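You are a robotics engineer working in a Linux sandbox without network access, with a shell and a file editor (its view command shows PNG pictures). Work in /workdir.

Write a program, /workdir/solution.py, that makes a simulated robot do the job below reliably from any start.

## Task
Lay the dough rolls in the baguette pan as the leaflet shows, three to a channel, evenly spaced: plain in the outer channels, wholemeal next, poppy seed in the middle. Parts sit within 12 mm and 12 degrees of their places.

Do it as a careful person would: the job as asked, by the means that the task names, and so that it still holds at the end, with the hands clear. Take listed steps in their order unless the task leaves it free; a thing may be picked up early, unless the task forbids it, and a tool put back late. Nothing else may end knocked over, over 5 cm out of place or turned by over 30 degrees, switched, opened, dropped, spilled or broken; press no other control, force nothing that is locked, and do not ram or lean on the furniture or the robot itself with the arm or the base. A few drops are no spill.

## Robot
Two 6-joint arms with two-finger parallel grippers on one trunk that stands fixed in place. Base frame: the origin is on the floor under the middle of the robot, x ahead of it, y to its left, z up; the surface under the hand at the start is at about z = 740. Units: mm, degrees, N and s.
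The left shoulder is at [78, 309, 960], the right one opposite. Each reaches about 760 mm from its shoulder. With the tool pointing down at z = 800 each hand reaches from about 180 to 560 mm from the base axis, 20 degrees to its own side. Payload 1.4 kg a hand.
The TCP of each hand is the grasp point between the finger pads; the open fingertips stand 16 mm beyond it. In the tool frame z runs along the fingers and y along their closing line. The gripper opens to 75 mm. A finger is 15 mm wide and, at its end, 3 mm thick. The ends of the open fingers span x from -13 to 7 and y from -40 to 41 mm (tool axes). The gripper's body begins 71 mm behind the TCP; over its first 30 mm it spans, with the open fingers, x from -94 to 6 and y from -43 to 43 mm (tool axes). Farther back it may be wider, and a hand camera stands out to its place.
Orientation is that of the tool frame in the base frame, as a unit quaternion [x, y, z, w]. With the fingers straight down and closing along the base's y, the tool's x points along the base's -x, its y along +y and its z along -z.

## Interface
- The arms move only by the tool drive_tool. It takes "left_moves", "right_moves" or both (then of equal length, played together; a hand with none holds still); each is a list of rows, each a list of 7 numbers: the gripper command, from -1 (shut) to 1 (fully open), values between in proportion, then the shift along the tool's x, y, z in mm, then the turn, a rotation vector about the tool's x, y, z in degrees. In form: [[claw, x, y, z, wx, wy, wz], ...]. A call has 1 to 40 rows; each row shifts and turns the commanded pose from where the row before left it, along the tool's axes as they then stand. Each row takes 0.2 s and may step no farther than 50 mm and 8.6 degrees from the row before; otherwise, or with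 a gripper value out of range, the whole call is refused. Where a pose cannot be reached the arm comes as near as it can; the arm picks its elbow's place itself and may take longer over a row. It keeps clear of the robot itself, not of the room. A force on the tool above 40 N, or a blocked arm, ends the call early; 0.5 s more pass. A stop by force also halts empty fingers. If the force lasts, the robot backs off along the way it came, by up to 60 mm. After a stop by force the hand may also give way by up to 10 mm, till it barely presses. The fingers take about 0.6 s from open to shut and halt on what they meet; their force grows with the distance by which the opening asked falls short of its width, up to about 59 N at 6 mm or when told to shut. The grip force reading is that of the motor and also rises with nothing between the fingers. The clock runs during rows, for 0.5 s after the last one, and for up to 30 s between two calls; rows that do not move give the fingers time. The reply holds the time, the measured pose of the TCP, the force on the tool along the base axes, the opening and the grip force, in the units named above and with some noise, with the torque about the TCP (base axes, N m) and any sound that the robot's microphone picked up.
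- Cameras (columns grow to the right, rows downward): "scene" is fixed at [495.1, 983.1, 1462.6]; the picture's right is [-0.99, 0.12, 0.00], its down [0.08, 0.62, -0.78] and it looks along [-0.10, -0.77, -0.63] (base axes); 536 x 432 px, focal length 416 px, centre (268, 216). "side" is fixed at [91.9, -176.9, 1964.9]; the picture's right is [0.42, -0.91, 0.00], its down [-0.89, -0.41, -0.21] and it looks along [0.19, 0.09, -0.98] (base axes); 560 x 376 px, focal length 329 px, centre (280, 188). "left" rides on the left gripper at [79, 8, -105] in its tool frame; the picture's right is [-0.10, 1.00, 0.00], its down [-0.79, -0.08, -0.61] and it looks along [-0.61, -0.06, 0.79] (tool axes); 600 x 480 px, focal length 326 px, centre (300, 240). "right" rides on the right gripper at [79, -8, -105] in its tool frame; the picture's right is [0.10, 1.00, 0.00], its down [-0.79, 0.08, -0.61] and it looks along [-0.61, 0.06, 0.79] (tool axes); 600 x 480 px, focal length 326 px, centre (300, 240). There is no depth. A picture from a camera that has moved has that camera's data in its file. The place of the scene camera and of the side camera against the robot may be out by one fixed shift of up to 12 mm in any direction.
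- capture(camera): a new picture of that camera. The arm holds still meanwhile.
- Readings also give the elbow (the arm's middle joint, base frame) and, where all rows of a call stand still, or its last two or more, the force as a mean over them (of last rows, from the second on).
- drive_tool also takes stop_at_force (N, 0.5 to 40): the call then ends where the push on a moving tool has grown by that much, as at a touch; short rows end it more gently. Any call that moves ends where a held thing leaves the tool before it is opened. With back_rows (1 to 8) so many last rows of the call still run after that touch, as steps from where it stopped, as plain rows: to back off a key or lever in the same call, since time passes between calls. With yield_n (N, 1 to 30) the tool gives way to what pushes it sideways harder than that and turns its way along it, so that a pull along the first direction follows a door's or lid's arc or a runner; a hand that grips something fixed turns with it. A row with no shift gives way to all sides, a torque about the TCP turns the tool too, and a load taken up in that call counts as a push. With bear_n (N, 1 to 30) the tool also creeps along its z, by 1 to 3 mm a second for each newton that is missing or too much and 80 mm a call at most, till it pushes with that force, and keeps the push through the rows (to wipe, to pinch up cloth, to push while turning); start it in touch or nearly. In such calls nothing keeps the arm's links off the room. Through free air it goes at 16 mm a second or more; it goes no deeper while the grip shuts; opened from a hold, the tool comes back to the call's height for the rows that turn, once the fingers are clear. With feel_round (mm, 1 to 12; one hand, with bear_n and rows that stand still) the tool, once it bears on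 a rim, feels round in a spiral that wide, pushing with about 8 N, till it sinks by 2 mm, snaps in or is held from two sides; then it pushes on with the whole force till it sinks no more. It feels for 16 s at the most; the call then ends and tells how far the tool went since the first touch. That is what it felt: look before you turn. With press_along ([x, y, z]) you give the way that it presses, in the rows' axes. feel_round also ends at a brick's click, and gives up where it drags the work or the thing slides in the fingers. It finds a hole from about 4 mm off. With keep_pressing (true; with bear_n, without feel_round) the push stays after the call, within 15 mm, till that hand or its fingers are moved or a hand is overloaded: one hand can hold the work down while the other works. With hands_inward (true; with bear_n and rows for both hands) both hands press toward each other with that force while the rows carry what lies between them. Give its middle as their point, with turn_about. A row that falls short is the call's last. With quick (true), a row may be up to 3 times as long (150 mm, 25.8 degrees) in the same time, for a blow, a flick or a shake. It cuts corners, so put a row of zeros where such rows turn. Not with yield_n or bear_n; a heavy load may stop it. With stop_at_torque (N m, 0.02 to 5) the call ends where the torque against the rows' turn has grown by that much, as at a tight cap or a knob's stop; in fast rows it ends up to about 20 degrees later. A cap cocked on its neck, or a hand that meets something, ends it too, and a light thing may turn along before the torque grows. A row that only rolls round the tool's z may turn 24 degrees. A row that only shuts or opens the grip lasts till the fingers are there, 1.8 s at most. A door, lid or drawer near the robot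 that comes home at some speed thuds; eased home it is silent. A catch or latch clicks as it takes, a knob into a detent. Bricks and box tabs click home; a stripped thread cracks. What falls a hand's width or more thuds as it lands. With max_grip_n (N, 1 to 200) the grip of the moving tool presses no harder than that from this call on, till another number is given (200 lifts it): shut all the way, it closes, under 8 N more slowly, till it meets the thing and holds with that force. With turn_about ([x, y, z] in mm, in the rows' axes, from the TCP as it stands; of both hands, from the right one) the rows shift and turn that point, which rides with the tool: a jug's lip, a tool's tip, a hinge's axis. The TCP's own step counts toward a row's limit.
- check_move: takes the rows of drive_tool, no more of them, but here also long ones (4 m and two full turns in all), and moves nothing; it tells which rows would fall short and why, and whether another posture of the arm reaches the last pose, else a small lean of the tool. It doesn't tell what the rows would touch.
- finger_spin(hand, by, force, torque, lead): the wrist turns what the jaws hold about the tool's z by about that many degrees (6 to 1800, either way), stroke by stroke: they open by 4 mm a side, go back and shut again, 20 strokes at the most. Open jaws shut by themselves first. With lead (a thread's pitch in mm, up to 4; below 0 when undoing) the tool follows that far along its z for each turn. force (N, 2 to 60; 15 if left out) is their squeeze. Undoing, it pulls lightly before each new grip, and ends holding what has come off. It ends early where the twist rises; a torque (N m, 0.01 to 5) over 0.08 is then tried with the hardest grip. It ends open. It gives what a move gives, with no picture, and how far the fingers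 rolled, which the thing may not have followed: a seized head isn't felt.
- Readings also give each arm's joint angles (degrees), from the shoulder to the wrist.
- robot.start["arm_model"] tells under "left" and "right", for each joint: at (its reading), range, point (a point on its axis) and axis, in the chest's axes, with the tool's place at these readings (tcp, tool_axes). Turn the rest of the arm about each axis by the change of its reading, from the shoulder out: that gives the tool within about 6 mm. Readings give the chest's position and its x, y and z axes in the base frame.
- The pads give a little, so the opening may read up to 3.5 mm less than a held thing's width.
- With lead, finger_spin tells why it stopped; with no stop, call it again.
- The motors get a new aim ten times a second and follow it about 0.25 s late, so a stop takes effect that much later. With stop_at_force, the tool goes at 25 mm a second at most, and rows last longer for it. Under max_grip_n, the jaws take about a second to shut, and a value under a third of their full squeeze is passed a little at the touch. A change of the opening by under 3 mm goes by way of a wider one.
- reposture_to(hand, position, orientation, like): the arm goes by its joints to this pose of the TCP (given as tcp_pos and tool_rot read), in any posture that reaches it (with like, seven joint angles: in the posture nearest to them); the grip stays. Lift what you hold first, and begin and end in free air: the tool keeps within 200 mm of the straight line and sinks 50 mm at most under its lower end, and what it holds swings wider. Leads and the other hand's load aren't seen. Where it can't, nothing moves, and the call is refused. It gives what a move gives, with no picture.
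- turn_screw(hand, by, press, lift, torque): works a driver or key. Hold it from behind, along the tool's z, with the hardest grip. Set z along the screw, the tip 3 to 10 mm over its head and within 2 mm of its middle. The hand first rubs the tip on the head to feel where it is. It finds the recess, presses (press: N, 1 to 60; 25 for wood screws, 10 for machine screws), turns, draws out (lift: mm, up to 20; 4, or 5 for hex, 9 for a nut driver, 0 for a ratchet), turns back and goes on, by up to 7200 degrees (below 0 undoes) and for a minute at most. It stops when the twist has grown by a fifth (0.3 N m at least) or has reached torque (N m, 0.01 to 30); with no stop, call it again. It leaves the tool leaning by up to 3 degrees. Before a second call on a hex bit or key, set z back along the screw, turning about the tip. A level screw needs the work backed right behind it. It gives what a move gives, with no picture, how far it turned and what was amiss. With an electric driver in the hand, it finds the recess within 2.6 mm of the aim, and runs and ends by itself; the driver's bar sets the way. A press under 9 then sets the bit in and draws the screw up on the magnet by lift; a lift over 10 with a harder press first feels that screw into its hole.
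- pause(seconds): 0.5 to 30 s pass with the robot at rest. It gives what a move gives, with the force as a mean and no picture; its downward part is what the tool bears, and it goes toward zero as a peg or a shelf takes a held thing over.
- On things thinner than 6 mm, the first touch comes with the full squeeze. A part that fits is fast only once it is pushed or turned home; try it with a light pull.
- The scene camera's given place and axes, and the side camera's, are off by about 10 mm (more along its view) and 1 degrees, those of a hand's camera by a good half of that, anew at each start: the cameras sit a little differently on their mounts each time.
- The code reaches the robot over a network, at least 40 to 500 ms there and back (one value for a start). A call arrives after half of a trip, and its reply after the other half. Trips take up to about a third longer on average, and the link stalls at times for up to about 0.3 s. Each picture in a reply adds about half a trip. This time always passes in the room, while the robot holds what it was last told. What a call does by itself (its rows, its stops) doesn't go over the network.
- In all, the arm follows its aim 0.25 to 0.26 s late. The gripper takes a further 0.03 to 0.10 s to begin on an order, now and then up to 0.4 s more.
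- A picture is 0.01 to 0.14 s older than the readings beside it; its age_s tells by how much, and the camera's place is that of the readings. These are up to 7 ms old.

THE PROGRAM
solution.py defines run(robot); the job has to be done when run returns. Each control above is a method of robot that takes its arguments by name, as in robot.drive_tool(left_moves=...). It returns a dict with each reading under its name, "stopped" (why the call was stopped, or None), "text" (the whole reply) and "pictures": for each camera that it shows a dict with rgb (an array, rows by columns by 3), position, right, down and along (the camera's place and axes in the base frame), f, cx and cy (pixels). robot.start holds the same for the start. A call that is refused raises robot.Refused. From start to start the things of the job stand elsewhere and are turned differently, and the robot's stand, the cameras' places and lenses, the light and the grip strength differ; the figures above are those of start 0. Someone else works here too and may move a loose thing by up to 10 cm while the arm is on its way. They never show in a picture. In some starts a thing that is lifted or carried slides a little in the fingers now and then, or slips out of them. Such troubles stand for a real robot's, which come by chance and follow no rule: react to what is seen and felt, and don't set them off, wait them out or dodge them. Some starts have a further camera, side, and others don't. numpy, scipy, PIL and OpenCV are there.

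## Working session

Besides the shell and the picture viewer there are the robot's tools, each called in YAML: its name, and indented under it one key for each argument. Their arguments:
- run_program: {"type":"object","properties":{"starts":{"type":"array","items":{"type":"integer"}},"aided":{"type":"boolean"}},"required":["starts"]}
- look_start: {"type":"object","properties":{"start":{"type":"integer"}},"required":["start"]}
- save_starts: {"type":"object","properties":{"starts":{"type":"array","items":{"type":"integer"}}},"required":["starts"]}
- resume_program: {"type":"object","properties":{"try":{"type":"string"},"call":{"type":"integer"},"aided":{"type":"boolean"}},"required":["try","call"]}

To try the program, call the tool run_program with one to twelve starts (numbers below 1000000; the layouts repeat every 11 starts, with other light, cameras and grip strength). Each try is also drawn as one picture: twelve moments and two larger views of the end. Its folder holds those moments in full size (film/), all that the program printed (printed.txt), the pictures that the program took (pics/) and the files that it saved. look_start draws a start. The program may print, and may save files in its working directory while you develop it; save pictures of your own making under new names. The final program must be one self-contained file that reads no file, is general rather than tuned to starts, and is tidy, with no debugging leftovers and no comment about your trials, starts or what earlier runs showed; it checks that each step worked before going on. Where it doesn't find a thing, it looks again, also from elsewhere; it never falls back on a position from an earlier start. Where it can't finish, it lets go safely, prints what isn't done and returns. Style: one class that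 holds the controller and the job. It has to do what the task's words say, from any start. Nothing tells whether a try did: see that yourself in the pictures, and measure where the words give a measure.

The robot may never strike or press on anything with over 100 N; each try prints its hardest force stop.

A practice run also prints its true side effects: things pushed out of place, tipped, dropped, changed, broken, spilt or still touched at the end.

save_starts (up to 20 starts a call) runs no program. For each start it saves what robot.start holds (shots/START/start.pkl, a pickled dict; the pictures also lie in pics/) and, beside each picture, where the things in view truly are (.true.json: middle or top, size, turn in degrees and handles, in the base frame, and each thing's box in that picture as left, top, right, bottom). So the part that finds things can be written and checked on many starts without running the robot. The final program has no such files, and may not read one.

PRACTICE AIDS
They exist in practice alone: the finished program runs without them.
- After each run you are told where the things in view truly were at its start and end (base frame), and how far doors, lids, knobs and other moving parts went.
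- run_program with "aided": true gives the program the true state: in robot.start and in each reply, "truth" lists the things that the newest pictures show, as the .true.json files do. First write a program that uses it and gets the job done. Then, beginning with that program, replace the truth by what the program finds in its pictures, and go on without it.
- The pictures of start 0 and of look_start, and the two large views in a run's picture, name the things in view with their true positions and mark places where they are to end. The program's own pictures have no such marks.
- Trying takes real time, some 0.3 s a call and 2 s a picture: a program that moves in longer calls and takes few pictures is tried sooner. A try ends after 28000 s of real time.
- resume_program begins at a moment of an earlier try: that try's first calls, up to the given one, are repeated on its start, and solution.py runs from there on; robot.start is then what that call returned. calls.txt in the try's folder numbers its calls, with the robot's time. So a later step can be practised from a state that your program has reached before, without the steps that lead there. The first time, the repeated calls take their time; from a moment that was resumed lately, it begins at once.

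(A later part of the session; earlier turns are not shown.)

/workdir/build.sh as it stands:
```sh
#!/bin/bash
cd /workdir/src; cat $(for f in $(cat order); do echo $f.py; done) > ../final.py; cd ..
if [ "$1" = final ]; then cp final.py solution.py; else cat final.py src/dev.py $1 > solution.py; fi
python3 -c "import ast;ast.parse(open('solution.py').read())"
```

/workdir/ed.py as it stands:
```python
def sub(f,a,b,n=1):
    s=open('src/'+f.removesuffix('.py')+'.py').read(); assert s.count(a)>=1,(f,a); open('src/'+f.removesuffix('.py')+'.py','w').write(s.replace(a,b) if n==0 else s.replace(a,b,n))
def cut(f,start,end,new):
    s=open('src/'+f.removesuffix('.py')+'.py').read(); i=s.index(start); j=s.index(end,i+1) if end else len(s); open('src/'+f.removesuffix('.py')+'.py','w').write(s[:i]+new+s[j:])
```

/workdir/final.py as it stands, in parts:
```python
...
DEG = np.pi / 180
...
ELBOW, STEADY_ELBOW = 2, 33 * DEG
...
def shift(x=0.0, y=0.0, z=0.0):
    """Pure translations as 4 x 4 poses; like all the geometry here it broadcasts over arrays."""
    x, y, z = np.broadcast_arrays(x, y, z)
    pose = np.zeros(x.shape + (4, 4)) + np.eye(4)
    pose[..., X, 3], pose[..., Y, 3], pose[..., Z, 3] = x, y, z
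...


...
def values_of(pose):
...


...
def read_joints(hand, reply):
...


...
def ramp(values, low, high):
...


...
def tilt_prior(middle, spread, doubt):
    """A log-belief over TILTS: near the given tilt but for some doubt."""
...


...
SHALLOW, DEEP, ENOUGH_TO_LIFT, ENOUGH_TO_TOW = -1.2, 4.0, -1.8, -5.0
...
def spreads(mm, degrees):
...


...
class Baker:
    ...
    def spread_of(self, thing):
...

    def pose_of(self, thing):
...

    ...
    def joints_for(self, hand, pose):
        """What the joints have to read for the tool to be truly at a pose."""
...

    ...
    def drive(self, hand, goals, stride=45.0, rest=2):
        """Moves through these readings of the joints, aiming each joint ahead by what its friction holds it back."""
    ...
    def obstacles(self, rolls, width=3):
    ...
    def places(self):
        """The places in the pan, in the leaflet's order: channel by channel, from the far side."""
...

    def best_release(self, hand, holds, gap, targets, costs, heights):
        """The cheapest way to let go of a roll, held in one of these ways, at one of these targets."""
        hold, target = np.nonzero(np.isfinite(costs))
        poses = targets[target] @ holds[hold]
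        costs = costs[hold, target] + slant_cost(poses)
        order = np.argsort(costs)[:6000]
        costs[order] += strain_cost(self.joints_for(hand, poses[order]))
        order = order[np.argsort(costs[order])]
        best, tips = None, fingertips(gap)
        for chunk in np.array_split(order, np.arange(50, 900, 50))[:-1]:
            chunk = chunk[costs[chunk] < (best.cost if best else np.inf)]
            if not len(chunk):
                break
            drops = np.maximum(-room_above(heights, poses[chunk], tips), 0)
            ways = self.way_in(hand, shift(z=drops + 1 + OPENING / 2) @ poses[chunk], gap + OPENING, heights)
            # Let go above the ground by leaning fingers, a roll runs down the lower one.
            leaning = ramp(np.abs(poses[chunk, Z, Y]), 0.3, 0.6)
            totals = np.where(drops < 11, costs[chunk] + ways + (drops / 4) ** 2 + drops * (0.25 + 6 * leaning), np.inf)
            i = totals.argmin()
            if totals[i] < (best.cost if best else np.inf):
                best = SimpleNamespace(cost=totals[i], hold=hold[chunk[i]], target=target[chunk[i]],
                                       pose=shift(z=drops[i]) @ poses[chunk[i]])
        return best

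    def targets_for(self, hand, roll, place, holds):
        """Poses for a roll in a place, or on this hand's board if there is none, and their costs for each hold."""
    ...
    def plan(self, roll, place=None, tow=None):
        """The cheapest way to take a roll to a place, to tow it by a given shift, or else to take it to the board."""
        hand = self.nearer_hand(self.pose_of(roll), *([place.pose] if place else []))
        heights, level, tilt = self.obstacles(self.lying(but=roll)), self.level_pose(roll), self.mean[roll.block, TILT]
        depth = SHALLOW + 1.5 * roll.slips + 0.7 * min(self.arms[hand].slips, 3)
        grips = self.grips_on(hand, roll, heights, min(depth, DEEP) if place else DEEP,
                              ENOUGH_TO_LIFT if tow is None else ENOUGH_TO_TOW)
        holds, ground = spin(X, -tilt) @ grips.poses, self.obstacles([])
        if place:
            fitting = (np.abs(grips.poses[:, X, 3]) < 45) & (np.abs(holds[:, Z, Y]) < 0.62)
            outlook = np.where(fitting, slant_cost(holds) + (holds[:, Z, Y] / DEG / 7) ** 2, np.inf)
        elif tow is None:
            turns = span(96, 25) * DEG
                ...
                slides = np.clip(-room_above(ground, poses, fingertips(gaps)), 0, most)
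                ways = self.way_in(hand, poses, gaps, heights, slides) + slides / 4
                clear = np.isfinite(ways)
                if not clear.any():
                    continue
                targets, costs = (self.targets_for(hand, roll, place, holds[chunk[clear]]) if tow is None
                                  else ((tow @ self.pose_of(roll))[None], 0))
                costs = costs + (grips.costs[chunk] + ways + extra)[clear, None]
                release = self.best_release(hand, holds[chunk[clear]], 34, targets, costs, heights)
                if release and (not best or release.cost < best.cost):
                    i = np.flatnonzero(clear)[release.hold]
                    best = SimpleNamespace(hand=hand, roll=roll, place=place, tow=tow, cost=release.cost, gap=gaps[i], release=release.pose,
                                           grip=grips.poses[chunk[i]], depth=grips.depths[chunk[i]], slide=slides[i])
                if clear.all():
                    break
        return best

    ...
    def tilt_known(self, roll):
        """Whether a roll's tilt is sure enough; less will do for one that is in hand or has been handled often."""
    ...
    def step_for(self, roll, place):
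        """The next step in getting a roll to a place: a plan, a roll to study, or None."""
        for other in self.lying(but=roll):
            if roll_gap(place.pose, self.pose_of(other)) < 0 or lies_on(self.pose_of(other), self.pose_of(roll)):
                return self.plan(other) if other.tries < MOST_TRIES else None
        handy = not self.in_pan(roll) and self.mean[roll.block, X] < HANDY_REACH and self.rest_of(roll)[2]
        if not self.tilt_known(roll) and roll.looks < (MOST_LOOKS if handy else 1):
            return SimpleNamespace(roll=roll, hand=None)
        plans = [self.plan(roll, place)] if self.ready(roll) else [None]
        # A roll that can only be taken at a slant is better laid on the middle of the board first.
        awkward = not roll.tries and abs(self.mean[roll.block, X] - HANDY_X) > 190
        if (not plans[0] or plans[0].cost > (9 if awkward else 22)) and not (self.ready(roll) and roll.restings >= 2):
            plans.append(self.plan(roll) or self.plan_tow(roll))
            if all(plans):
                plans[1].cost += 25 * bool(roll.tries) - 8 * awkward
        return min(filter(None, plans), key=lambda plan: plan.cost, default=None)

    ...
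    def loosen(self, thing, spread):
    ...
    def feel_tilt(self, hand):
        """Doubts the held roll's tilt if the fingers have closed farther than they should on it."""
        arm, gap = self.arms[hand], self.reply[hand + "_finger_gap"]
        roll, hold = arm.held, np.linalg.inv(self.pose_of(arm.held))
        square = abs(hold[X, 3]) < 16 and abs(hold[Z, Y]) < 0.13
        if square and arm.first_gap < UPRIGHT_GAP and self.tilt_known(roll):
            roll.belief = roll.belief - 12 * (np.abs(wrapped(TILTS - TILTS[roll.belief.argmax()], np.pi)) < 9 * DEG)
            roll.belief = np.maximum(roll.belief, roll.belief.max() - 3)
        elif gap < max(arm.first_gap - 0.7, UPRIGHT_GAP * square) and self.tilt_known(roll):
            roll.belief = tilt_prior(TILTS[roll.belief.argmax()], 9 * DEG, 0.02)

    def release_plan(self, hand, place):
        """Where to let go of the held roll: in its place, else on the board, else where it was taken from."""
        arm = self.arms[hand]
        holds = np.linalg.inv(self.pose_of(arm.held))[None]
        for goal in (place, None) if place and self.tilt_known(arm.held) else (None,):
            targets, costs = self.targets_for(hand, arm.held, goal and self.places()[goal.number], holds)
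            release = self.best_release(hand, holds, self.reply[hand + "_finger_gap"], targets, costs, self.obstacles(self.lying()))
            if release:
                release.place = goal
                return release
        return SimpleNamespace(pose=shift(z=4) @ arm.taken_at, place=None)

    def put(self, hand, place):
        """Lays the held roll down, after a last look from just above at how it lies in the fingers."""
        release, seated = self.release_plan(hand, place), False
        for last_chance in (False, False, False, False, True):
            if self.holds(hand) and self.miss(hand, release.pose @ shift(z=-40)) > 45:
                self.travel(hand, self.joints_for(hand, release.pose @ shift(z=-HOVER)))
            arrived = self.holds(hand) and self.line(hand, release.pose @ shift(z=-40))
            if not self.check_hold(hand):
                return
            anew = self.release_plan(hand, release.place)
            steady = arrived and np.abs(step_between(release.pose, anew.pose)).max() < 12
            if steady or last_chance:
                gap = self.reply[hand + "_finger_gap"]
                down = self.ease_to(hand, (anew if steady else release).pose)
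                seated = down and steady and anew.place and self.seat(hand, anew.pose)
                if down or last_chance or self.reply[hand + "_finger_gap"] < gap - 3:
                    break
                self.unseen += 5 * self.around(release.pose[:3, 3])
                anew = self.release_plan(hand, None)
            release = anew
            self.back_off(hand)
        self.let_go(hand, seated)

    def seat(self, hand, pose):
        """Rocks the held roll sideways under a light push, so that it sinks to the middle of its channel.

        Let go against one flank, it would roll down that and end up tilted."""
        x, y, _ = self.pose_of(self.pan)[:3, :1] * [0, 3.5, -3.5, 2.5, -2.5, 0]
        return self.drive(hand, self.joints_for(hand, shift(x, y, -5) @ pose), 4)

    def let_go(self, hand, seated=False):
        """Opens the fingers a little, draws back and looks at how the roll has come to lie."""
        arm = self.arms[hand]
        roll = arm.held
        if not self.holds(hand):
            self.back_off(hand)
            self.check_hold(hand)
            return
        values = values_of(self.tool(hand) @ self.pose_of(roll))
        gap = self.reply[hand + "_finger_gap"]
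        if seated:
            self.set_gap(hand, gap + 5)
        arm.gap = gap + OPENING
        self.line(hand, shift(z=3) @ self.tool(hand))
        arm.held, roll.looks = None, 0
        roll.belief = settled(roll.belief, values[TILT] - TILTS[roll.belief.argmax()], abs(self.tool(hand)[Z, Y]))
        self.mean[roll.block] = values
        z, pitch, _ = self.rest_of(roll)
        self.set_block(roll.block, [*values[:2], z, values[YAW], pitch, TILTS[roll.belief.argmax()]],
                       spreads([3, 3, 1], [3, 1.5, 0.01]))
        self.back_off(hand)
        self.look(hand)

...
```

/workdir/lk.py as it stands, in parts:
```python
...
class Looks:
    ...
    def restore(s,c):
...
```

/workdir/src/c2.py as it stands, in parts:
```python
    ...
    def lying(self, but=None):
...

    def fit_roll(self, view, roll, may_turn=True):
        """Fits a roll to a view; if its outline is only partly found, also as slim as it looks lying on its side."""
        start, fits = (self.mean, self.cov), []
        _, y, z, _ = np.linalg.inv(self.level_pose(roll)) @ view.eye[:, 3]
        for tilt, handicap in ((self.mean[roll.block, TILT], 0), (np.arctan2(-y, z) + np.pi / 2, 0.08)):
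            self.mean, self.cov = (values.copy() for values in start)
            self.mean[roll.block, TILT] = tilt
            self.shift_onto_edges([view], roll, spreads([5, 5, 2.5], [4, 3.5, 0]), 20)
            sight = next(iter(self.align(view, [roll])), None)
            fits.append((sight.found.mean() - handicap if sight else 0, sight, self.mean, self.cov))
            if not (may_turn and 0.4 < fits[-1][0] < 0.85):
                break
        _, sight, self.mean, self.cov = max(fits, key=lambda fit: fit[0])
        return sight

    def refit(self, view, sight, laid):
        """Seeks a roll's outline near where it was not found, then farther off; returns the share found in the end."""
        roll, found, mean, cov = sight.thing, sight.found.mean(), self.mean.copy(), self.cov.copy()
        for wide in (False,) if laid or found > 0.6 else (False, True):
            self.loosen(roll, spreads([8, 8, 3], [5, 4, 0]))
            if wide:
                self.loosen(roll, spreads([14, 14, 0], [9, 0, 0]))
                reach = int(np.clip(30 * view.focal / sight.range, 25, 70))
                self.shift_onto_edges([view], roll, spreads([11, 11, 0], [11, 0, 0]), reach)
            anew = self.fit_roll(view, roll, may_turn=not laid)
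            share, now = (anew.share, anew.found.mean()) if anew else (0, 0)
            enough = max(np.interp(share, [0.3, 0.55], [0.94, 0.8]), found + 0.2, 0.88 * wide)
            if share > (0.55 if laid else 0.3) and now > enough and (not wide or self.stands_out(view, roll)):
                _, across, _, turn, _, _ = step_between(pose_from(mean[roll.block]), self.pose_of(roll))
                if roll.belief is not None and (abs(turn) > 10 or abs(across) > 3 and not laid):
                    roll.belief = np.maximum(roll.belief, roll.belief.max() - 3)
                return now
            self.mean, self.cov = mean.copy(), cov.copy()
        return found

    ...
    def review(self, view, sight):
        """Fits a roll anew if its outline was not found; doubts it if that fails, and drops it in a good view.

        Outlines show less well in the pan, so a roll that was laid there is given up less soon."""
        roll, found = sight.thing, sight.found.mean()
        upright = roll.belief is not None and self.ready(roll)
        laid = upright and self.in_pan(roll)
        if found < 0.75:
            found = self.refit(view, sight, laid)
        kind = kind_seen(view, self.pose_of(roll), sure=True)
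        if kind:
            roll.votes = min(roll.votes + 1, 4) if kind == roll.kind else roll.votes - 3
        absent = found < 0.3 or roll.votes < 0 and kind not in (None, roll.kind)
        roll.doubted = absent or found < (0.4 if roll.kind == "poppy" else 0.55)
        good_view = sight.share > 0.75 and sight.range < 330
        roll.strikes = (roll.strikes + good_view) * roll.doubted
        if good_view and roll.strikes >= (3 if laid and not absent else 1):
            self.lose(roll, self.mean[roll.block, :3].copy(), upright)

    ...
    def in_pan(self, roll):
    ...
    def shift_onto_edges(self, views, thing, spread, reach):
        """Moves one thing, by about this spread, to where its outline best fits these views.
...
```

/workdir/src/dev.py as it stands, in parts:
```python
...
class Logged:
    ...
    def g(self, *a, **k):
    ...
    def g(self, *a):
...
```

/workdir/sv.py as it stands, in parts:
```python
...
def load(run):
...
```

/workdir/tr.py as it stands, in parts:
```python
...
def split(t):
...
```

```bash
cd /workdir && python3 - <<'E'
import numpy as np
A=np.load('dr.npy')
for d in sorted(set(A[:,15].round(1))):
    S=A[A[:,15].round(1)==d]; print(d,len(S),'T0',np.bincount(S[:,5].astype(int)).tolist(),'Tend max',S[:,7].max())
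E
cat > e52.py <<'E'
from ed import *
sub('c5','''    def best_release(self, hand, holds, gap, targets, costs, heights):
        """The cheapest way to let go of a roll, held in one of these ways, at one of these targets."""''','''    def best_release(self, hand, holds, gap, targets, costs, heights, place):
        """The cheapest way to let go of a roll, held in one of these ways, at one of these targets."""''')
sub('c5','''            # Let go above the ground by leaning fingers, a roll runs down the lower one.
            leaning = ramp(np.abs(poses[chunk, Z, Y]), 0.3, 0.6)
            totals = np.where(drops < 11, costs[chunk] + ways + (drops / 4) ** 2 + drops * (0.25 + 6 * leaning), np.inf)''','''            # Let go above the ground, a roll turns as it runs down a leaning finger or a channel's flank.
            turning = 0.25 + 6 * ramp(np.abs(poses[chunk, Z, Y]), 0.3, 0.6) + 2.5 * bool(place)
            totals = np.where(drops < 11, costs[chunk] + ways + (drops / 4) ** 2 + drops * turning, np.inf)''')
sub('c5','''                best = SimpleNamespace(cost=totals[i], hold=hold[chunk[i]], target=target[chunk[i]],
                                       pose=shift(z=drops[i]) @ poses[chunk[i]])''','''                best = SimpleNamespace(cost=totals[i], hold=hold[chunk[i]], drop=drops[i], place=place,
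                                       pose=shift(z=drops[i]) @ poses[chunk[i]])''')
sub('c5','34, targets, costs, heights)','34, targets, costs, heights, place)')
sub('c5','depth = SHALLOW + 1.5 * roll.slips + 0.7 * min(self.arms[hand].slips, 3)','depth = SHALLOW + 1.5 * max(roll.slips - 1, 0) + 0.7 * min(self.arms[hand].slips + roll.slips, 2)')
cut('c6','    def release_plan(','    def put(','''    def release_plan(self, hand, place):
        """Where to let go of the held roll: in its place, else on the board, else where it was taken from.

        One that is held too deep to touch down in its channel goes to the board, to be gripped anew."""
        arm, gap = self.arms[hand], self.reply[hand + "_finger_gap"]
        roll, holds, heights = arm.held, np.linalg.inv(self.pose_of(arm.held))[None], self.obstacles(self.lying())
        for goal in (self.places()[place.number], None) if place and self.tilt_known(roll) else (None,):
            release = self.best_release(hand, holds, gap, *self.targets_for(hand, roll, goal, holds), heights, goal)
            if release and goal and release.drop > 1.2 and roll.restings < 2 and roll.slips < 2:
                roll.restings += 1
            elif release:
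                return release
        return SimpleNamespace(pose=shift(z=4) @ arm.taken_at, place=None)

''')
sub('c6','''        Let go against one flank, it would roll down that and end up tilted."""
        x, y, _ = self.pose_of(self.pan)[:3, :1] * [0, 3.5, -3.5, 2.5, -2.5, 0]
        return self.drive(hand, self.joints_for(hand, shift(x, y, -5) @ pose), 4)''','''        Let go against one flank, it would roll down that and end up tilted. A bent arm is stiffer and needs less."""
        size = np.interp(read_joints(hand, self.reply)[ELBOW] / DEG, [115, 150], [1, 0.5])
        x, y, _ = self.pose_of(self.pan)[:3, :1] * [0, 3.5, -3.5, 2.5, -2.5, 0]
        return self.drive(hand, self.joints_for(hand, shift(size * x, size * y, size * -5) @ pose), 4)''')
sub('c6','''        self.mean[roll.block] = values
        z, pitch''','''        self.mean[roll.block] = values
        if self.in_pan(roll) and not seated and roll.tries < 6:
            roll.belief = tilt_prior(0, 25 * DEG, 0.2)
        z, pitch''')
E
python3 e52.py && ./build.sh && grep -n "\.target\b" src/*.py; cat t_p.py | head -30
```

```text
-0.8 2 T0 [0, 0, 0, 1, 0, 1] Tend max 5.0
-0.7 4 T0 [1, 0, 0, 0, 2, 0, 0, 1] Tend max 11.0
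-0.6 5 T0 [0, 1, 1, 0, 1, 0, 0, 1, 1] Tend max 9.0
-0.5 2 T0 [0, 0, 0, 0, 1, 0, 1] Tend max 9.0
-0.4 7 T0 [1, 0, 0, 3, 3] Tend max 6.0
-0.3 11 T0 [1, 1, 1, 4, 2, 2] Tend max 14.0
-0.2 12 T0 [1, 3, 0, 3, 2, 2, 0, 1] Tend max 12.0
-0.1 17 T0 [0, 3, 4, 4, 4, 2] Tend max 10.0
0.0 149 T0 [12, 52, 41, 25, 10, 6, 2, 0, 0, 0, 0, 1] Tend max 13.0
0.1 8 T0 [0, 1, 3, 2, 1, 0, 1] Tend max 9.0
0.2 4 T0 [0, 1, 2, 0, 0, 1] Tend max 4.0
0.3 1 T0 [0, 0, 0, 0, 1] Tend max 5.0
0.4 2 T0 [0, 1, 0, 0, 1] Tend max 4.0
exec(open('off.py').read())
BO={4:((49,432,.5),(33,-427,-2.3)),7:((60,459.5,2.3),(52.5,-450,2.1)),0:((61,429.5,2.8),(48.6,-431,-3.9)),1:((52,457.5,-5),(48,-435,1.7)),10:((37,419,-.9),(51.5,-440.5,.8)),2:((73.6,461.5,-3.5),(33.4,-467,-2)),3:((34.5,465,.5),(67,-443,-4.9)),5:((45,443,3.4),(40,-429,-1.8)),6:((72,464,2),(53,-416,.7)),8:((54,436,-2.2),(48,-466,-3.5)),9:((39.5,442.6,.1),(49.6,-427.7,-1.7))}
def world(n):
    st=pickle.load(open(f'shots/{n}/start.pkl','rb')); B=Baker(SimpleNamespace(start=st))
    T=pickle.load(open({4:'runs/016_start4',7:'runs/031_start7'}.get(n,f'runs/014_start{n}')+'/log.pkl','rb'))[0][2]['truth']; px,py=[t for t in T if 'pan' in t['name']][0]['centre'][:2]
    B.pan=B.new_thing("pan",[px+30*(px<350),py,740,0,0,0],np.ones(6)); B.leaflet=shift(px+220,py,740); B.boards={h:B.new_thing('board',[px+b[0],py+b[1],740,b[2]*DEG,0,0],np.ones(6)) for h,b in zip(SIDES,BO[n])}
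    for t in T:
        if 'roll' in t['name']:
            x,y,z=axis_of(t); z2,p,e=resting(B.heights(),x,y,t['yaw']*DEG); tilt=t['tilt']*DEG*(t['tilt']>20)
            B.rolls.append(B.new_thing(kind_of(t),[x,y,z if tilt else z2,t['yaw']*DEG,p,tilt],np.ones(6),tries=0,slips=0,restings=0,strikes=0,looks=0,old_belief=None,was_upright=False,doubted=False,belief=tilt_prior(tilt,2*DEG,.01)))
    return B
def told(B,p):
    T=B.level_pose(p.roll)@p.grip
    return f"{p.roll.kind[:2]}{B.mean[p.roll.block,:2].round()}>{p.place.number if p.place else 'B'} c{p.cost:.0f} s{p.grip[0,3]:.0f} l{np.arcsin(T[2,1])/DEG:.0f} p{np.arcsin(T[2,0])/DEG:.0f} d{p.depth:.0f} g{p.gap:.0f} sl{p.slide:.0f} e{B.joints_for(p.hand,T)[2]/DEG:.0f} R{p.release[0,2]/DEG:.0f},{np.arcsin(p.release[2,0])/DEG:.0f}e{B.joints_for(p.hand,p.release)[2]/DEG:.0f}"
if __name__=='__main__':
  for n in map(int,sys.argv[1:]):
    B=world(n); out=[]; t0=time.time(); order=[]
    for i in range(24):
        p=B.next_step()
        if not p or not p.hand: break
        p.roll.tries+=1; p.roll.restings+=not p.place
        if p.cost>12 or not p.place or abs(p.release[0,2])>6*DEG: out.append(told(B,p))
        if p.place: B.mean[p.roll.block]=values_of(p.place.pose); order.append(p.place.channel)
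        elif p.tow is not None: m=B.mean[p.roll.block]; m[:2]+=p.tow[:2,3]; m[2],m[4],_=B.rest_of(p.roll); out[-1]+='TOW'
        else:
            T,C=B.targets_for(p.hand,p.roll,None,p.grip[None]); B.mean[p.roll.block]=values_of(T[C[0].argmin()])*[1,1,0,1,0,0]+[0,0,765.3,0,0,0]
        p.roll.belief=tilt_prior(0,2*DEG,.01)
    r,pl=B.still_to_do(); print(n,round(time.time()-t0),''.join(map(str,order)),'; '.join(out),'LEFT',[B.mean[x.block,:2].round() for x in r],[x.number for x in pl])
```

```bash
cd /workdir && grep -n "po\[ *3[78]" runs/037_start40/trace.txt | cut -c1-210 | tail -22
```

```text
142: 443.5 c226 p64   look l n15 [fi71 po91* wh100 pl68 po47 pa52 bo78] po[374. 285. 796.] y90 p0 t1(0.98) |err[-1.  -1.  -1.8] y-0 T1
149: 455.9 c233 p65   look l n15 [fi88 po75* wh100 pl95 po60 pa74 bo95] po[378. 285. 759.] y90 p-0 t-0(0.96) |err[-1.2 -0.2  0.1] y-0 T2
192: 544.1 c284 p82   look r n15 [fi76 po89* wh100 pl60 pl95 pa100] po[376. -95. 797.] y-90 p-1 t-1(0.98) |err[-1.4 -0.9 -1.5] y-0 T4
199: 557.9 c291 p83   look r n15 [fi73 po70* wh96 pl89 pl83 pa100] po[380. -93. 759.] y-91 p-0 t0(0.96) |err[-1.  -2.1  0. ] y-0 T7
257: 697.1 c369 p105   look l n15 [fi85 po92* wh100 pl69 pl42 pa100 bo25] po[380. 102. 796.] y-89 p-0 t-0(0.92) |err[-1.9 -1.2 -0.8] y1 T1
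264: 710.3 c376 p106   look l n15 [fi77 po74* wh88 pl78 po73 pl38 pa92] po[378.  97. 759.] y-91 p0 t0(0.91) |err[-1.3  0.8  0. ] y0 T2
392:1035.3 c566 p153 PLAN right po[382. -88. 756.] y-91 p-3 t0(0.96) |err[ 1.4  3.4 -3. ] y0 T8 -> 7 try2 cost6.5 s12 lean-0 pitch3 depth-1.6 gap47 slide6 elbow94 (0s)
393:1039.6 c568 p154   look r n15 [fi70 po63* wh80 wh94 pl89 pl87 po86 pl50 pa100] po[381. -87. 756.] y-90 p-3 t0(0.96) |err[ 0.1  3.8 -3.8] y1 T8
394:1041.9 c570 p155   look r n15 [fi70 po91* wh78 wh92 pl89 pl88 po83 pl43 pa100] po[381. -87. 755.] y-90 p-2 t0(0.96) |err[ 0.2  3.9 -4.2] y1 T8
398:1049.8 c575 p156   look r n15 [fi76 po89* wh79 wh96 pl81 pl88 pl44 pa100] po[381. -87. 828.] y-92 p1 t-0(0.96) |err[ 0.3  1.7 -2.4] y0 T11
399:1052.1 c577 p157   look r n15 [fi66 po93* wh71 wh92 pl80 pl94 pl89 pa87] po[376. -94. 797.] y-90 p-0 t-1(0.96) |err[ 0.2  1.3 -2.7] y0 T12
406:1065.5 c584 p158   look r n15 [fi71 po66* wh100 wh100 pl90 pl84 po77 pl87 pa95] po[380. -92. 759.] y-89 p0 t0(0.94) |err[-0.7  3.4  0.1] y1 T11
437:1139.7 c619 p169   look l n15 [fi89 po69* wh92 wh98 pl45 pl88 po75 wh71 wh91 pl50 pl82 pa94] po[379. 286. 759.] y88 p-1 t0(0.96) |err[-0.3  0.4 -0.1] y0 T3
```

```bash
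cd /workdir && sed -n 365,392p runs/037_start40/trace.txt | cut -c1-200; cat > tk.py <<'E'
"""tk.py RUN x y : the estimate of the roll nearest x,y before each look, against the truth"""
exec(open('lk.py').read())
K=Looks(sys.argv[1]); p=np.array(sys.argv[2:4],float); old=None
for c in sorted(K.S):
    if c>=len(K.L): continue
    B,h,_=K.restore(c); R=[r for r in B.lying() if np.linalg.norm(B.mean[r.block,:2]-p)<30]
    if R:
        m=B.mean[R[0].block]; rel=values_of(np.linalg.inv(B.pose_of(B.pan))@B.pose_of(R[0]))
        if old is None or np.abs(m[:3]-old).max()>.8: print(c,h,m[:3],m[3:]/DEG,'in pan',rel[:3],'sd',B.spread_of(R[0])[:3]); old=m[:3].copy()
E
python3 tk.py 037_start40 380 -93
```

```text
 967.7 c525 p142   look r n15 [fi89 pl100* pa75 bo83] pl[ 748. -333.  753.] y85 p-1 t-144(1.00) |err[ 0.5 -0.6 -0.2] y-0 T143
 969.8 c527 p143   look r n15 [fi89 pl100* bo59] pl[ 748. -333.  753.] y85 p-1 t-144(1.00) |err[ 0.6 -0.6 -0.2] y-0 T143
 973.5 c529 p143   ease True miss[-0.9  0.2  8.5] [ 737.7 -331.8  772.4] lean-40 pitch-0 F[-15.    1.5   7.9]
 976.2 c530 p143   gap 0 -> 29.3
 976.2 c530 p143   pick True gap 29.3
 978.6 c532 p144   look r n15 [fi95 pl100* pa12 bo97] pl[ 695. -335.  799.] y85 p-2 t-142(1.00) |err[ 1.2 -1.9  1. ] y1 T141
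 985.4 c535 p145   look r n15 [fi95 pl100* wh33 po72 wh77 pl60 wh100 pl75 pa97 bo63] pl[ 402. -377.  797.] y2 p1 t-77(1.00) |err[ 0.4 -0.  -0. ] y-1 T75
 992.9 c540 p145   ease True miss[-0.5  0.8  2. ] [ 408.5 -363.5  783.1] lean28 pitch1 F[-1.3 -0.3  5.7]
 994.3 c541 p145   back T88 at [404.0, -351.0, 769.0] tool [ 406.2 -362.7  782.5] F[-0.3  0.5 -3.2]
 996.4 c543 p146   look r n15 [fi89 pl72* wh100 po100 wh62 pl67 po60 pa100 bo58] pl[ 402. -351.  766.] y1 p0 t-92(0.48) |err[-1.2 -2.7 -2.6] y-0 T98
 996.4 c543 p146 STUDY pl[ 402. -351.  766.] y1 p0 t-92(0.48) |err[-1.2 -2.7 -2.6] y-0 T98 (0s)
1001.0 c545 p147   look r n15 [fi97 pl83* bo70] pl[ 402. -351.  766.] y1 p0 t-96(0.92) |err[-1.  -3.  -2.3] y-0 T98
1001.0 c545 p147   studied from -12 r173 found 0.83 share 1.00 -> -96:0.92 -120:0.08 | err[-1.  -3.  -2.3] y-0 T98
1001.0 c545 p147 STUDY pl[ 402. -351.  766.] y1 p0 t-96(0.92) |err[-1.  -3.  -2.3] y-0 T98 (0s)
1004.7 c547 p148   look r n15 [fi92 pl87* pa72 bo46] pl[ 402. -351.  766.] y1 p-0 t-96(1.00) |err[-1.  -3.1 -2.1] y-0 T98
1004.7 c547 p148   studied from -29 r216 found 0.87 share 1.00 -> -96:1.00 | err[-1.  -3.1 -2.1] y-0 T98
1004.7 c547 p148 PLAN right pl[ 402. -351.  766.] y1 p-0 t-96(1.00) |err[-1.  -3.1 -2.1] y-0 T98 -> board try1 cost26.5 s-0 lean-44 pitch-0 depth2.5 gap47 slide5 elbow98 (2s)
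1010.0 c549 p149   look r n15 [fi92 pl93* wh45 pa58 bo97] pl[ 402. -351.  766.] y1 p-0 t-96(1.00) |err[-1.  -3.1 -1.8] y-0 T98
1012.0 c551 p150   look r n15 [fi92 pl93* pa50 bo94] pl[ 402. -351.  767.] y1 p-0 t-96(1.00) |err[-1.1 -3.1 -1.6] y-0 T98
1016.9 c554 p150   ease True miss[0.7 0.4 4.9] [ 402.4 -341.3  781.2] lean-44 pitch0 F[0.3 4.2 7.4]
1019.0 c555 p150   gap 0 -> 30.1
1019.0 c555 p150   pick True gap 30.1
1021.2 c557 p151   look r n15 [fi85 pl100* wh12 pa25 bo100] pl[ 400. -301.  817.] y1 p-2 t-96(1.00) |err[-1.  -1.7 -0.4] y1 T99
1026.8 c560 p152   look r n15 [fi82 pl100* wh67 po95 wh85 pl69 wh100 pa100 bo2] pl[ 406. -384.  798.] y1 p-0 t-21(1.00) |err[ 0.4  0.2 -0.4] y-1 T23
1031.8 c563 p152   ease True miss[-0.8  0.3  0.8] [ 404.6 -363.4  775.8] lean31 pitch2 F[-1.6 -0.9  2.7]
1033.2 c564 p152   back T26 at [402.0, -355.0, 768.0] tool [ 404.6 -360.7  779.7] F[-1.2  0.2 -2.2]
1035.3 c566 p153   look r n15 [fi90 pl100* wh59 po100 wh79 pl64 pa100 bo0] pl[ 403. -364.  765.] y-0 p-1 t-0(0.61) |err[ 0.1 -0.4 -0.1] y-0 T1
1035.3 c566 p153 PLAN right po[382. -88. 756.] y-91 p-3 t0(0.96) |err[ 1.4  3.4 -3. ] y0 T8 -> 7 try2 cost6.5 s12 lean-0 pitch3 depth-1.6 gap47 slide6 elbow94 (0s)
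291 right [380.8 -93.9 759.4] [-90.3  -0.    0. ] in pan [   2.  -188.6   19.3] sd [3. 3. 1.]
294 left [380.  -93.1 759.3] [-91.1  -0.    0. ] in pan [   1.1 -187.7   19.2] sd [0.8 1.  1. ]
421 right [382.3 -89.5 755.8] [-90.8  -2.1   0. ] in pan [   3.1 -184.3   15.7] sd [1.2 1.3 1.6]
543 right [382.5 -87.4 756.3] [-90.7  -2.6   0. ] in pan [   3.2 -182.5   16.1] sd [1.4 5.6 2.3]
547 right [382.3 -88.4 756.3] [-90.6  -2.9   0. ] in pan [   3.  -183.3   16.1] sd [1.1 4.3 2. ]
570 right [381.1 -87.2 755.5] [-89.7  -2.5   0. ] in pan [   1.8 -182.4   15.4] sd [0.7 1.  2.2]
584 right [380.1 -93.4 759.5] [-90.  -0.   0.] in pan [   0.6 -188.6   19.3] sd [3. 3. 1.]
586 right [380.3 -91.6 759.4] [-88.8   0.    0. ] in pan [   0.8 -186.7   19.2] sd [0.7 1.  1. ]
```

```bash
cd /workdir && cat > e53.py <<'E'
from ed import *
sub('c2','''    def fit_roll(self, view, roll, may_turn=True):
        """Fits a roll to a view; if its outline is only partly found, also as slim as it looks lying on its side."""''','''    def fit_roll(self, view, roll, laid=False):
        """Fits a roll to a view; if its outline is only partly found, also as slim as it looks lying on its side.

        One that has been laid in the pan stays level and upright."""''')
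sub('c2','self.shift_onto_edges([view], roll, spreads([5, 5, 2.5], [4, 3.5, 0]), 20)','self.shift_onto_edges([view], roll, spreads([5, 5, 2.5 * (not laid)], [4, 3.5 * (not laid), 0]), 20)')
sub('c2','if not (may_turn and 0.4 < fits[-1][0] < 0.85):','if laid or not 0.4 < fits[-1][0] < 0.85:')
sub('c2','self.loosen(roll, spreads([8, 8, 3], [5, 4, 0]))','self.loosen(roll, spreads([8, 8, 3 * (not laid)], [5, 4 * (not laid), 0]))')
sub('c2','self.fit_roll(view, roll, may_turn=not laid)','self.fit_roll(view, roll, laid)')
sub('c2','        if found < 0.75:\n            found = self.refit','        if found < (0.6 if laid else 0.75):\n            found = self.refit')
sub('c6','arm.first_gap - 0.7','arm.first_gap - 0.55')
sub('c5','''        # A roll that can only be taken at a slant is better laid on the middle of the board first.
''','''        # A roll that can only be taken at a slant, or out of a channel, is better laid level on the board first.
        if plans[0] and self.in_pan(roll) and roll.tries < 6:
            plans[0].cost += 60
''')
E
python3 e53.py && ./build.sh && python3 t_p.py 0 1 3 7 10 2>&1 | cut -c1-700
```

```text
0 5 000111222333444 po[664. 514.]>B c4 s0 l-28 p-0 d4 g55 sl4 e42 R23,-0e102; wh[727. 319.]>B c35 s-27 l-32 p-14 d4 g54 sl4 e40 R31,-13e123 LEFT [] []
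1 7 000111222333444 pl[ 586. -327.]>2 c19 s35 l-16 p-38 d-1 g54 sl0 e80 R9,-39e36; po[753. 596.]>B c19 s-71 l24 p-42 d4 g44 sl0 e35 R37,-42e82TOW; po[679. 565.]>B c13 s-32 l-4 p-40 d4 g54 sl0 e38 R3,-40e90; wh[ 726. -346.]>B c4 s-33 l-4 p-38 d4 g54 sl0 e37 R22,-48e128; pl[758. 391.]>B c22 s32 l-36 p-31 d4 g46 sl4 e34 R36,-39e114 LEFT [] []
3 20 000111222333444 wh[683. 465.]>B c1 s0 l28 p-0 d4 g55 sl4 e40 R11,-0e109; wh[ 675. -294.]>B c-0 s15 l20 p-15 d4 g55 sl1 e40 R20,-15e114; wh[ 195. -386.]>B c4 s-38 l-20 p-8 d4 g44 sl0 e144 R7,-8e101; wh[666. 326.]>B c16 s18 l-12 p-31 d4 g54 sl0 e35 R31,-27e89; pl[159. 507.]>B c-5 s-26 l0 p8 d4 g54 sl0 e120 R-8,8e67; pl[409. 510.]>12 c13 s12 l16 p-0 d-1 g55 sl0 e88 R-13,-0e151; pl[ 312. -388.]>13 c15 s-0 l16 p-0 d-1 g55 sl0 e147 R-13,-0e131; pl[ 253. -387.]>14 c15 s0 l16 p-0 d-1 g55 sl0 e134 R-13,-0e84 LEFT [] []
7 5 000111222333444 po[699. 538.]>B c38 s-31 l28 p21 d-1 g46 sl10 e33 R36,17e138; pl[ 747. -332.]>B c47 s12 l-40 p-0 d2 g55 sl7 e35 R-1,-0e88 LEFT [] []
10 6 000111222333444 wh[669. 421.]>B c3 s-0 l20 p-0 d4 g55 sl0 e35 R16,-0e94; wh[ 630. -496.]>4 c7 s7 l-12 p16 d-1 g55 sl0 e34 R-9,16e64; po[ 774. -457.]>B c107 s21 l44 p-22 d-1 g47 sl5 e27 R-7,-26e82; po[763. 244.]>B c23 s45 l8 p-43 d4 g52 sl0 e38 R37,-40e115; wh[767. 439.]>B c59 s-4 l-48 p-11 d1 g55 sl8 e35 R38,-12e126 LEFT [] []
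```

```bash
cd /workdir && sed -n '/ c194 /,/ c264 /p' runs/037_start47/trace.txt | cut -c1-190 | head -50; grep -n "STOP call 633" -B6 -A8 runs/037_start47/trace.txt | cut -c1-190;  grep -n "STOP call 611" -B4 -A4 runs/037_start43/trace.txt | cut -c1-190
```

```text
458-1194.5 c622 p181   look r n14 [fi90 wh81* pa44 bo100] wh[ 676. -294.  753.] y127 p-0 t172(0.83) |err[ 1.4  0.4 -0.7] y-0 T3
459-1194.5 c622 p181   studied from -65 r198 found 0.81 share 1.00 -> 172:0.84 0:0.09 144:0.03 | err[ 1.4  0.4 -0.7] y-0 T3
460-1194.5 c622 p181 PLAN right wh[ 676. -294.  753.] y127 p-0 t172(0.83) |err[ 1.4  0.4 -0.7] y-0 T3 -> board try0 cost54.2 s3 lean24 pitch-14 depth4.0 gap55 slide3 elbow39 (0s)
461-1198.7 c624 p182   look r n14 [fi95 wh92* bo100] wh[ 676. -294.  753.] y127 p-0 t172(0.83) |err[ 1.4  0.4 -0.7] y-0 T3
462-1200.9 c626 p183   look r n14 [fi95 wh98* bo81] wh[ 676. -294.  753.] y127 p-0 t172(0.83) |err[ 1.5  0.4 -0.7] y-0 T3
463-1209.6 c632 p183   ease True miss[-4.7  0.2  4.5] [ 666.  -293.5  767.6] lean23 pitch-13 F[-8.3 -0.4 11.3]
464:   STOP call 633 stopped in row 1 (right hand): the force on the tool passed its limit at 40 N (the readings are from after the stop); the commanded pose is now the measured one 
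465-1212.9 c635 p183   gap 0 -> 40.0
466-1212.9 c635 p183   pick True gap 40.0
467-1215.0 c637 p184   look r n14 [fi88 wh100* bo100] wh[ 645. -290.  812.] y128 p2 t174(0.83) |err[ 1.7  0.9 -0.5] y-0 T4
468-1219.6 c640 p185   look r n14 [fi83 wh100* pl100 bo93] wh[ 491. -390.  801.] y115 p-1 t-148(0.72) |err[-0.4 -2.1 -0.9] y0 T42
469-1227.6 c645 p185   ease True miss[-1.7 -1.8 -0.3] [ 490.8 -407.3  779.7] lean-13 pitch-15 F[0.7 2.6 5.5]
470-1229.1 c646 p185   back T31 at [485.0, -406.0, 768.0] tool [ 491.4 -409.5  780.3] F[ 4.4 -0.5 -2.2]
471-1230.9 c648 p186   look r n14 [fi92 wh78* bo77] wh[ 485. -407.  766.] y115 p0 t-148(0.50) |err[-0.3 -0.5 -0.8] y-0 T31
472-1230.9 c648 p186 STUDY wh[ 485. -407.  766.] y115 p0 t-148(0.50) |err[-0.3 -0.5 -0.8] y-0 T31 (0s)
411-1330.8 c604 p165 PLAN left wh[321. 367. 767.] y-92 p2 t96(1.00) |err[ 2.1 -0.1 -1. ] y0 T98 -> board try3 cost33.0 s0 lean-28 pitch-2 depth4.0 gap55 slide2 elbow155 (3s)
412-1338.9 c606 p166   look l n15 [fi100 wh98* pl100 pl96 bo23] wh[321. 367. 767.] y-92 p2 t96(1.00) |err[ 2.1 -0.1 -1. ] y0 T98
413-1341.7 c608 p167   look l n15 [fi93 wh100* pl97 pl96 bo36] wh[321. 367. 767.] y-92 p2 t96(1.00) |err[ 2.1 -0.2 -0.9] y-0 T98
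414-1346.2 c610 p167   ease True miss[ 1.7 -1.   2.5] [317.2 365.7 780.4] lean-28 pitch-1 F[-5.5 -0.2 11.3]
415:   STOP call 611 stopped in row 1 (left hand): the force on the tool passed its limit at 40 N (the readings are from after the stop); the commanded pose is now the measured one 
416-1349.5 c613 p167   gap 0 -> 51.5
417-1350.9 c614 p167   gap 55 -> 54.3
418-1350.9 c614 p167   back T98 at [320.0, 367.0, 768.0] tool [319.4 366.6 781. ] F[ 0.1 -0.2  0.2]
419-1353.4 c616 p168   look l n15 [fi98 wh100* pl100 pl95 bo30] wh[321. 367. 767.] y-92 p2 t96(1.00) |err[ 1.1 -0.  -1. ] y0 T98
```

```bash
cd /workdir && cat > pk.py <<'E'
import sys,glob,re,numpy as np
num=lambda s:[float(x) for x in re.findall(r'-?\d+\.?\d*',s)]
rows=[]
for run in sorted(sum((glob.glob(f'runs/{a}*') for a in sys.argv[1:]),[])):
    T=open(run+'/trace.txt').read().split('\n'); blocks=[]
    for l in T:
        if 'PLAN' in l or 'STUDY' in l or ' seek' in l: blocks.append([l])
        elif blocks: blocks[-1].append(l)
    for b in blocks:
        if 'PLAN' not in b[0]: continue
        k=[i for i,l in enumerate(b) if ' pick ' in l]
        if not k: continue
        pre=b[:k[0]+1]; e=[l for l in pre if ' ease ' in l]
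        if not e: continue
        v=num(e[0].split('miss')[1]); g=lambda n:float(re.search(n+r'(-?[\d.]+)',b[0]).group(1))
        stop=any('40 N' in l for l in pre); ok='pick True' in pre[-1]
        if stop or not ok or v[10]>8: print(run[5:],re.search(r'c\d+',b[0]).group(),'OK' if ok else 'FAIL','STOP' if stop else '','ease',e[0].split()[4],'miss',v[:3],'lean',v[6],'F',v[8:11],'depth',g('depth'),'slide',g('slide'),'elbow',g('elbow'),'s',g(' s'))
        rows.append(ok)
print(len(rows),sum(rows))
E
python3 pk.py 035 036_start1[15] 036_start[23] 037
```

```text
035_start14 c190 OK  ease True miss [-1.0, -0.1, 1.3] lean 21.0 F [1.2, 2.7, 11.5] depth 4.0 slide 0.0 elbow 145.0 s 38.0
035_start14 c642 FAIL STOP ease False miss [-10.7, 2.6, 1.0] lean -16.0 F [-5.1, -0.2, 1.2] depth 4.0 slide 2.0 elbow 39.0 s -5.0
035_start7 c315 FAIL  ease True miss [2.5, 2.8, 9.0] lean 29.0 F [-7.6, -0.7, 3.7] depth -0.9 slide 8.0 elbow 36.0 s -38.0
035_start7 c325 FAIL  ease True miss [3.2, 3.3, 11.3] lean 33.0 F [-8.9, -1.9, 2.9] depth 4.0 slide 11.0 elbow 37.0 s -48.0
035_start7 c603 OK  ease True miss [-1.9, 0.5, 3.4] lean -28.0 F [-0.6, 5.2, 9.9] depth 4.0 slide 3.0 elbow 112.0 s -2.0
036_start15 c102 FAIL  ease False miss [1.2, 0.9, 3.6] lean -1.0 F [4.8, 2.4, -1.8] depth -1.2 slide 0.0 elbow 49.0 s -0.0
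036_start21 c554 FAIL STOP ease False miss [0.0, -4.5, 9.2] lean -53.0 F [-0.8, -1.0, 0.5] depth 1.0 slide 5.0 elbow 33.0 s -16.0
037_start18 c248 FAIL  ease True miss [2.9, 2.1, 7.0] lean 33.0 F [-10.3, -2.6, 2.7] depth -1.8 slide 6.0 elbow 47.0 s -48.0
037_start39 c46 FAIL  ease False miss [10.3, 2.6, 12.2] lean 11.0 F [-1.4, -1.6, -0.4] depth -1.2 slide 0.0 elbow 37.0 s -2.0
037_start43 c604 FAIL STOP ease True miss [1.7, -1.0, 2.5] lean -28.0 F [-5.5, -0.2, 11.3] depth 4.0 slide 2.0 elbow 155.0 s 0.0
037_start43 c618 FAIL STOP ease False miss [-3.6, -0.2, 2.0] lean -28.0 F [-0.9, -0.2, 0.4] depth 4.0 slide 1.0 elbow 153.0 s -12.0
037_start47 c622 OK STOP ease True miss [-4.7, 0.2, 4.5] lean 23.0 F [-8.3, -0.4, 11.3] depth 4.0 slide 3.0 elbow 39.0 s 3.0
037_start47 c883 FAIL  ease False miss [-4.8, 2.4, 4.7] lean -16.0 F [-8.0, -1.1, 0.8] depth 4.0 slide 2.0 elbow 41.0 s -5.0
410 400
```

```bash
cd /workdir && awk '$2=="c210"{p=1} $2=="c264"{exit} p' runs/037_start47/trace.txt | cut -c1-200
```

```text
 444.8 c210 p61   look r n14 [fi85 wh100 pl67* wh94 bo60] pl[ 533. -392.  766.] y82 p0 t0(0.48) |err[-0.3  0.6  1. ] y-0 T1
 444.8 c210 p61   studied from -71 r193 found 0.67 share 1.00 -> 0:0.48 144:0.36 -36:0.08 | err[-0.3  0.6  1. ] y-0 T1
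 444.8 c210 p61 PLAN right pl[ 533. -392.  766.] y82 p0 t0(0.48) |err[-0.3  0.6  1. ] y-0 T1 -> board try2 cost28.6 s-14 lean0 pitch8 depth4.0 gap55 slide0 elbow56 (2s)
 452.2 c212 p62   look r n14 [fi98 pl100* wh100 po100 bo90] pl[ 533. -392.  766.] y82 p0 t0(0.49) |err[-0.3  0.6  1. ] y-0 T1
 455.5 c214 p63   look r n14 [fi98 pl100* wh100 po100 bo69] pl[ 533. -392.  766.] y82 p-0 t0(0.49) |err[-0.2  0.6  0.9] y-0 T1
 463.3 c219 p63   ease True miss[-1.  -0.  -2.4] [ 529.8 -406.   775.7] lean-0 pitch8 F[ 5.2 -1.  -1.8]
 465.8 c220 p63   gap 0 -> 33.1
 465.8 c220 p63   pick True gap 33.1
 467.8 c222 p64   look r n14 [fi80 pl100* wh100 wh60 po98 bo100] pl[ 532. -399.  837.] y82 p1 t0(0.49) |err[0.2 0.3 0.3] y-0 T0
 467.8 c223 p65   look r n14 [fi80 pl100* wh100 wh80 po100 bo96] pl[ 532. -399.  837.] y82 p1 t0(0.49) |err[-0.7  0.4  0.4] y-0 T0
 467.8 c224 p66   look r n14 [fi80 pl100* wh100 wh60 po98 bo100] pl[ 532. -399.  837.] y82 p1 t0(0.49) |err[-0.6  0.4 -0.4] y-0 T0
 467.8 c225 p67   look r n14 [fi80 pl100* wh100 wh20 po98 bo100] pl[ 532. -399.  837.] y82 p1 t0(0.49) |err[-0.5  0.3 -0.2] y-0 T0
 467.8 c226 p68   look r n14 [fi80 pl100* wh100 wh40 po100 bo96] pl[ 533. -399.  837.] y82 p1 t-0(0.49) |err[-0.4  0.2  0.1] y-0 T0
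 467.8 c227 p69   look r n14 [fi80 pl100* wh100 wh20 po98 bo96] pl[ 533. -399.  838.] y82 p1 t-0(0.49) |err[-0.3  0.   0.3] y-0 T0
 467.8 c227 p69   ease False miss[ 13.7 -16.1  71.6] [ 530.7 -411.6  849.9] lean0 pitch8 F[ 0.8  0.7 -2.5]
 476.3 c228 p69   back T1 at [533.0, -400.0, 767.0] tool [ 531.1 -410.9  852.4] F[ 1.6 -1.5 -2.2]
 476.3 c229 p70   look r n14 [fi95 pl100* wh100 wh33 po98 bo100] pl[ 533. -399.  766.] y82 p1 t0(0.53) |err[0.  0.8 0.3] y0 T1
 476.3 c229 p70 STUDY pl[ 533. -399.  766.] y82 p1 t0(0.53) |err[0.  0.8 0.3] y0 T1 (0s)
 481.7 c231 p71   look r n14 [fi85 pl89 wh67 bo76] wh[ 429. -396.  766.] y85 p0 t0(0.99) |err[-0.5  0.4  0.3] y0 T1
 481.7 c231 p71   studied from -64 r203 found 0.89 share 1.00 -> 0:0.49 144:0.34 -40:0.08 | err[0.  0.7 0.5] y0 T1
 481.7 c231 p71 STUDY pl[ 533. -399.  766.] y82 p0 t-0(0.49) |err[0.  0.7 0.5] y0 T1 (0s)
 484.9 c233 p72   look r n14 [fi92 pl93* pl83 wh90 pa70 bo69] pl[ 533. -400.  766.] y82 p0 t0(0.78) |err[-0.   0.4  0.5] y0 T1
 484.9 c233 p72   studied from -64 r196 found 0.93 share 1.00 -> 0:0.78 148:0.16 -32:0.03 | err[-0.   0.4  0.5] y0 T1
 484.9 c233 p72 STUDY pl[ 533. -400.  766.] y82 p0 t0(0.78) |err[-0.   0.4  0.5] y0 T1 (0s)
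 488.2 c235 p73   look r n14 [fi92 wh100* pl98 bo20] wh[ 429. -396.  766.] y85 p0 t0(0.99) |err[-0.4  0.4  0.3] y0 T1
 488.2 c235 p73   studied from -62 r235 found 0.98 share 1.00 -> 0:0.79 148:0.15 -32:0.03 | err[0.  0.3 0.5] y0 T1
 488.2 c235 p73 STUDY pl[ 533. -400.  766.] y82 p0 t-0(0.79) |err[0.  0.3 0.5] y0 T1 (0s)
 491.4 c237 p74   look r n14 [fi87 wh100 pl84* wh87 bo70] pl[ 533. -400.  766.] y82 p0 t-0(0.80) |err[0.  0.3 0.6] y0 T1
 491.4 c237 p74   studied from -65 r197 found 0.84 share 1.00 -> 0:0.80 148:0.15 -32:0.03 | err[0.  0.3 0.6] y0 T1
 491.4 c237 p74 STUDY pl[ 533. -400.  766.] y82 p0 t-0(0.80) |err[0.  0.3 0.6] y0 T1 (0s)
 496.6 c239 p75   look r n14 [fi85 pl100* wh100 wh68 pa82 bo100] pl[ 533. -400.  766.] y82 p0 t-0(0.80) |err[-0.   0.3  0.6] y0 T1
 496.6 c239 p75   studied from -10 r244 found 1.00 share 1.00 -> 0:0.80 148:0.15 -32:0.03 | err[-0.   0.3  0.6] y0 T1
 496.6 c239 p75 PLAN right pl[ 533. -400.  766.] y82 p0 t-0(0.80) |err[-0.   0.3  0.6] y0 T1 -> board try3 cost15.4 s-14 lean0 pitch8 depth4.0 gap55 slide0 elbow54 (1s)
 504.9 c241 p76   look r n14 [fi97 pl100* wh100 po98 bo100] pl[ 533. -400.  766.] y82 p0 t0(0.80) |err[-0.   0.3  0.6] y0 T1
 507.8 c243 p77   look r n14 [fi100 pl98* wh100 po100 bo77] pl[ 533. -400.  766.] y82 p0 t0(0.80) |err[-0.   0.3  0.6] y0 T1
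 515.9 c248 p77   ease True miss[-0.4  0.7 -1.6] [ 530.6 -412.5  776.2] lean0 pitch8 F[ 4.4 -2.6 -0.6]
 518.3 c249 p77   gap 0 -> 32.3
 518.3 c249 p77   pick True gap 32.3
 520.3 c251 p78   look r n14 [fi72 pl100* wh100 po95 bo100] pl[ 532. -405.  833.] y82 p1 t0(0.80) |err[-0.4  0.2 -0.1] y0 T3
 520.3 c252 p79   look r n14 [fi72 pl100* wh100 po95 bo96] pl[ 532. -405.  833.] y82 p1 t0(0.80) |err[-0.3  0.5 -0.1] y0 T3
 520.3 c253 p80   look r n14 [fi70 pl100* wh100 po95 bo93] pl[ 532. -405.  833.] y82 p1 t0(0.80) |err[-0.2  0.5  0. ] y0 T3
 520.3 c254 p81   look r n14 [fi72 pl98* wh100 po95 bo93] pl[ 532. -405.  834.] y82 p1 t0(0.80) |err[-0.1  0.4 -0.7] y0 T3
 520.3 c255 p82   look r n14 [fi72 pl98* wh100 po98 bo93] pl[ 532. -405.  834.] y82 p1 t0(0.80) |err[ 0.1  0.3 -0.5] y0 T3
 520.3 c256 p83   look r n14 [fi72 pl98* wh100 po95 bo93] pl[ 532. -405.  834.] y82 p1 t0(0.80) |err[ 0.2  0.2 -0.2] y0 T3
 520.3 c256 p83   ease False miss[ 11.7 -22.6  68. ] [ 530.2 -417.9  842.6] lean-1 pitch8 F[-0.2  0.4 -3.5]
 528.7 c257 p83   back T3 at [532.0, -406.0, 767.0] tool [ 530.3 -416.2  844.3] F[-0.2 -0.3 -1.4]
 528.7 c258 p84   look r n14 [fi97 pl100* wh100 po95 bo83] pl[ 532. -405.  766.] y83 p1 t0(0.80) |err[0.4 1.3 0.4] y1 T3
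 528.7 c258 p84 STUDY pl[ 532. -405.  766.] y83 p1 t0(0.80) |err[0.4 1.3 0.4] y1 T3 (0s)
 533.8 c260 p85   look r n14 [fi77 wh100* pl83 wh72 bo41] wh[ 429. -396.  766.] y85 p0 t0(0.99) |err[-0.5  0.4  0.3] y0 T1
 533.8 c260 p85   studied from -67 r225 found 0.83 share 1.00 -> 0:0.79 144:0.15 -36:0.02 | err[0.4 1.1 0.6] y1 T3
 533.8 c260 p85 STUDY pl[ 532. -405.  766.] y83 p0 t0(0.79) |err[0.4 1.1 0.6] y1 T3 (0s)
 537.3 c262 p86   look r n14 [fi80 wh100 pl97* wh91 bo91] pl[ 532. -405.  766.] y83 p0 t0(0.79) |err[0.4 1.  0.6] y1 T3
 537.3 c262 p86   studied from -59 r183 found 0.97 share 1.00 -> 0:0.79 144:0.15 -36:0.02 | err[0.4 1.  0.6] y1 T3
 537.3 c262 p86 STUDY pl[ 532. -405.  766.] y83 p0 t0(0.79) |err[0.4 1.  0.6] y1 T3 (0s)
```

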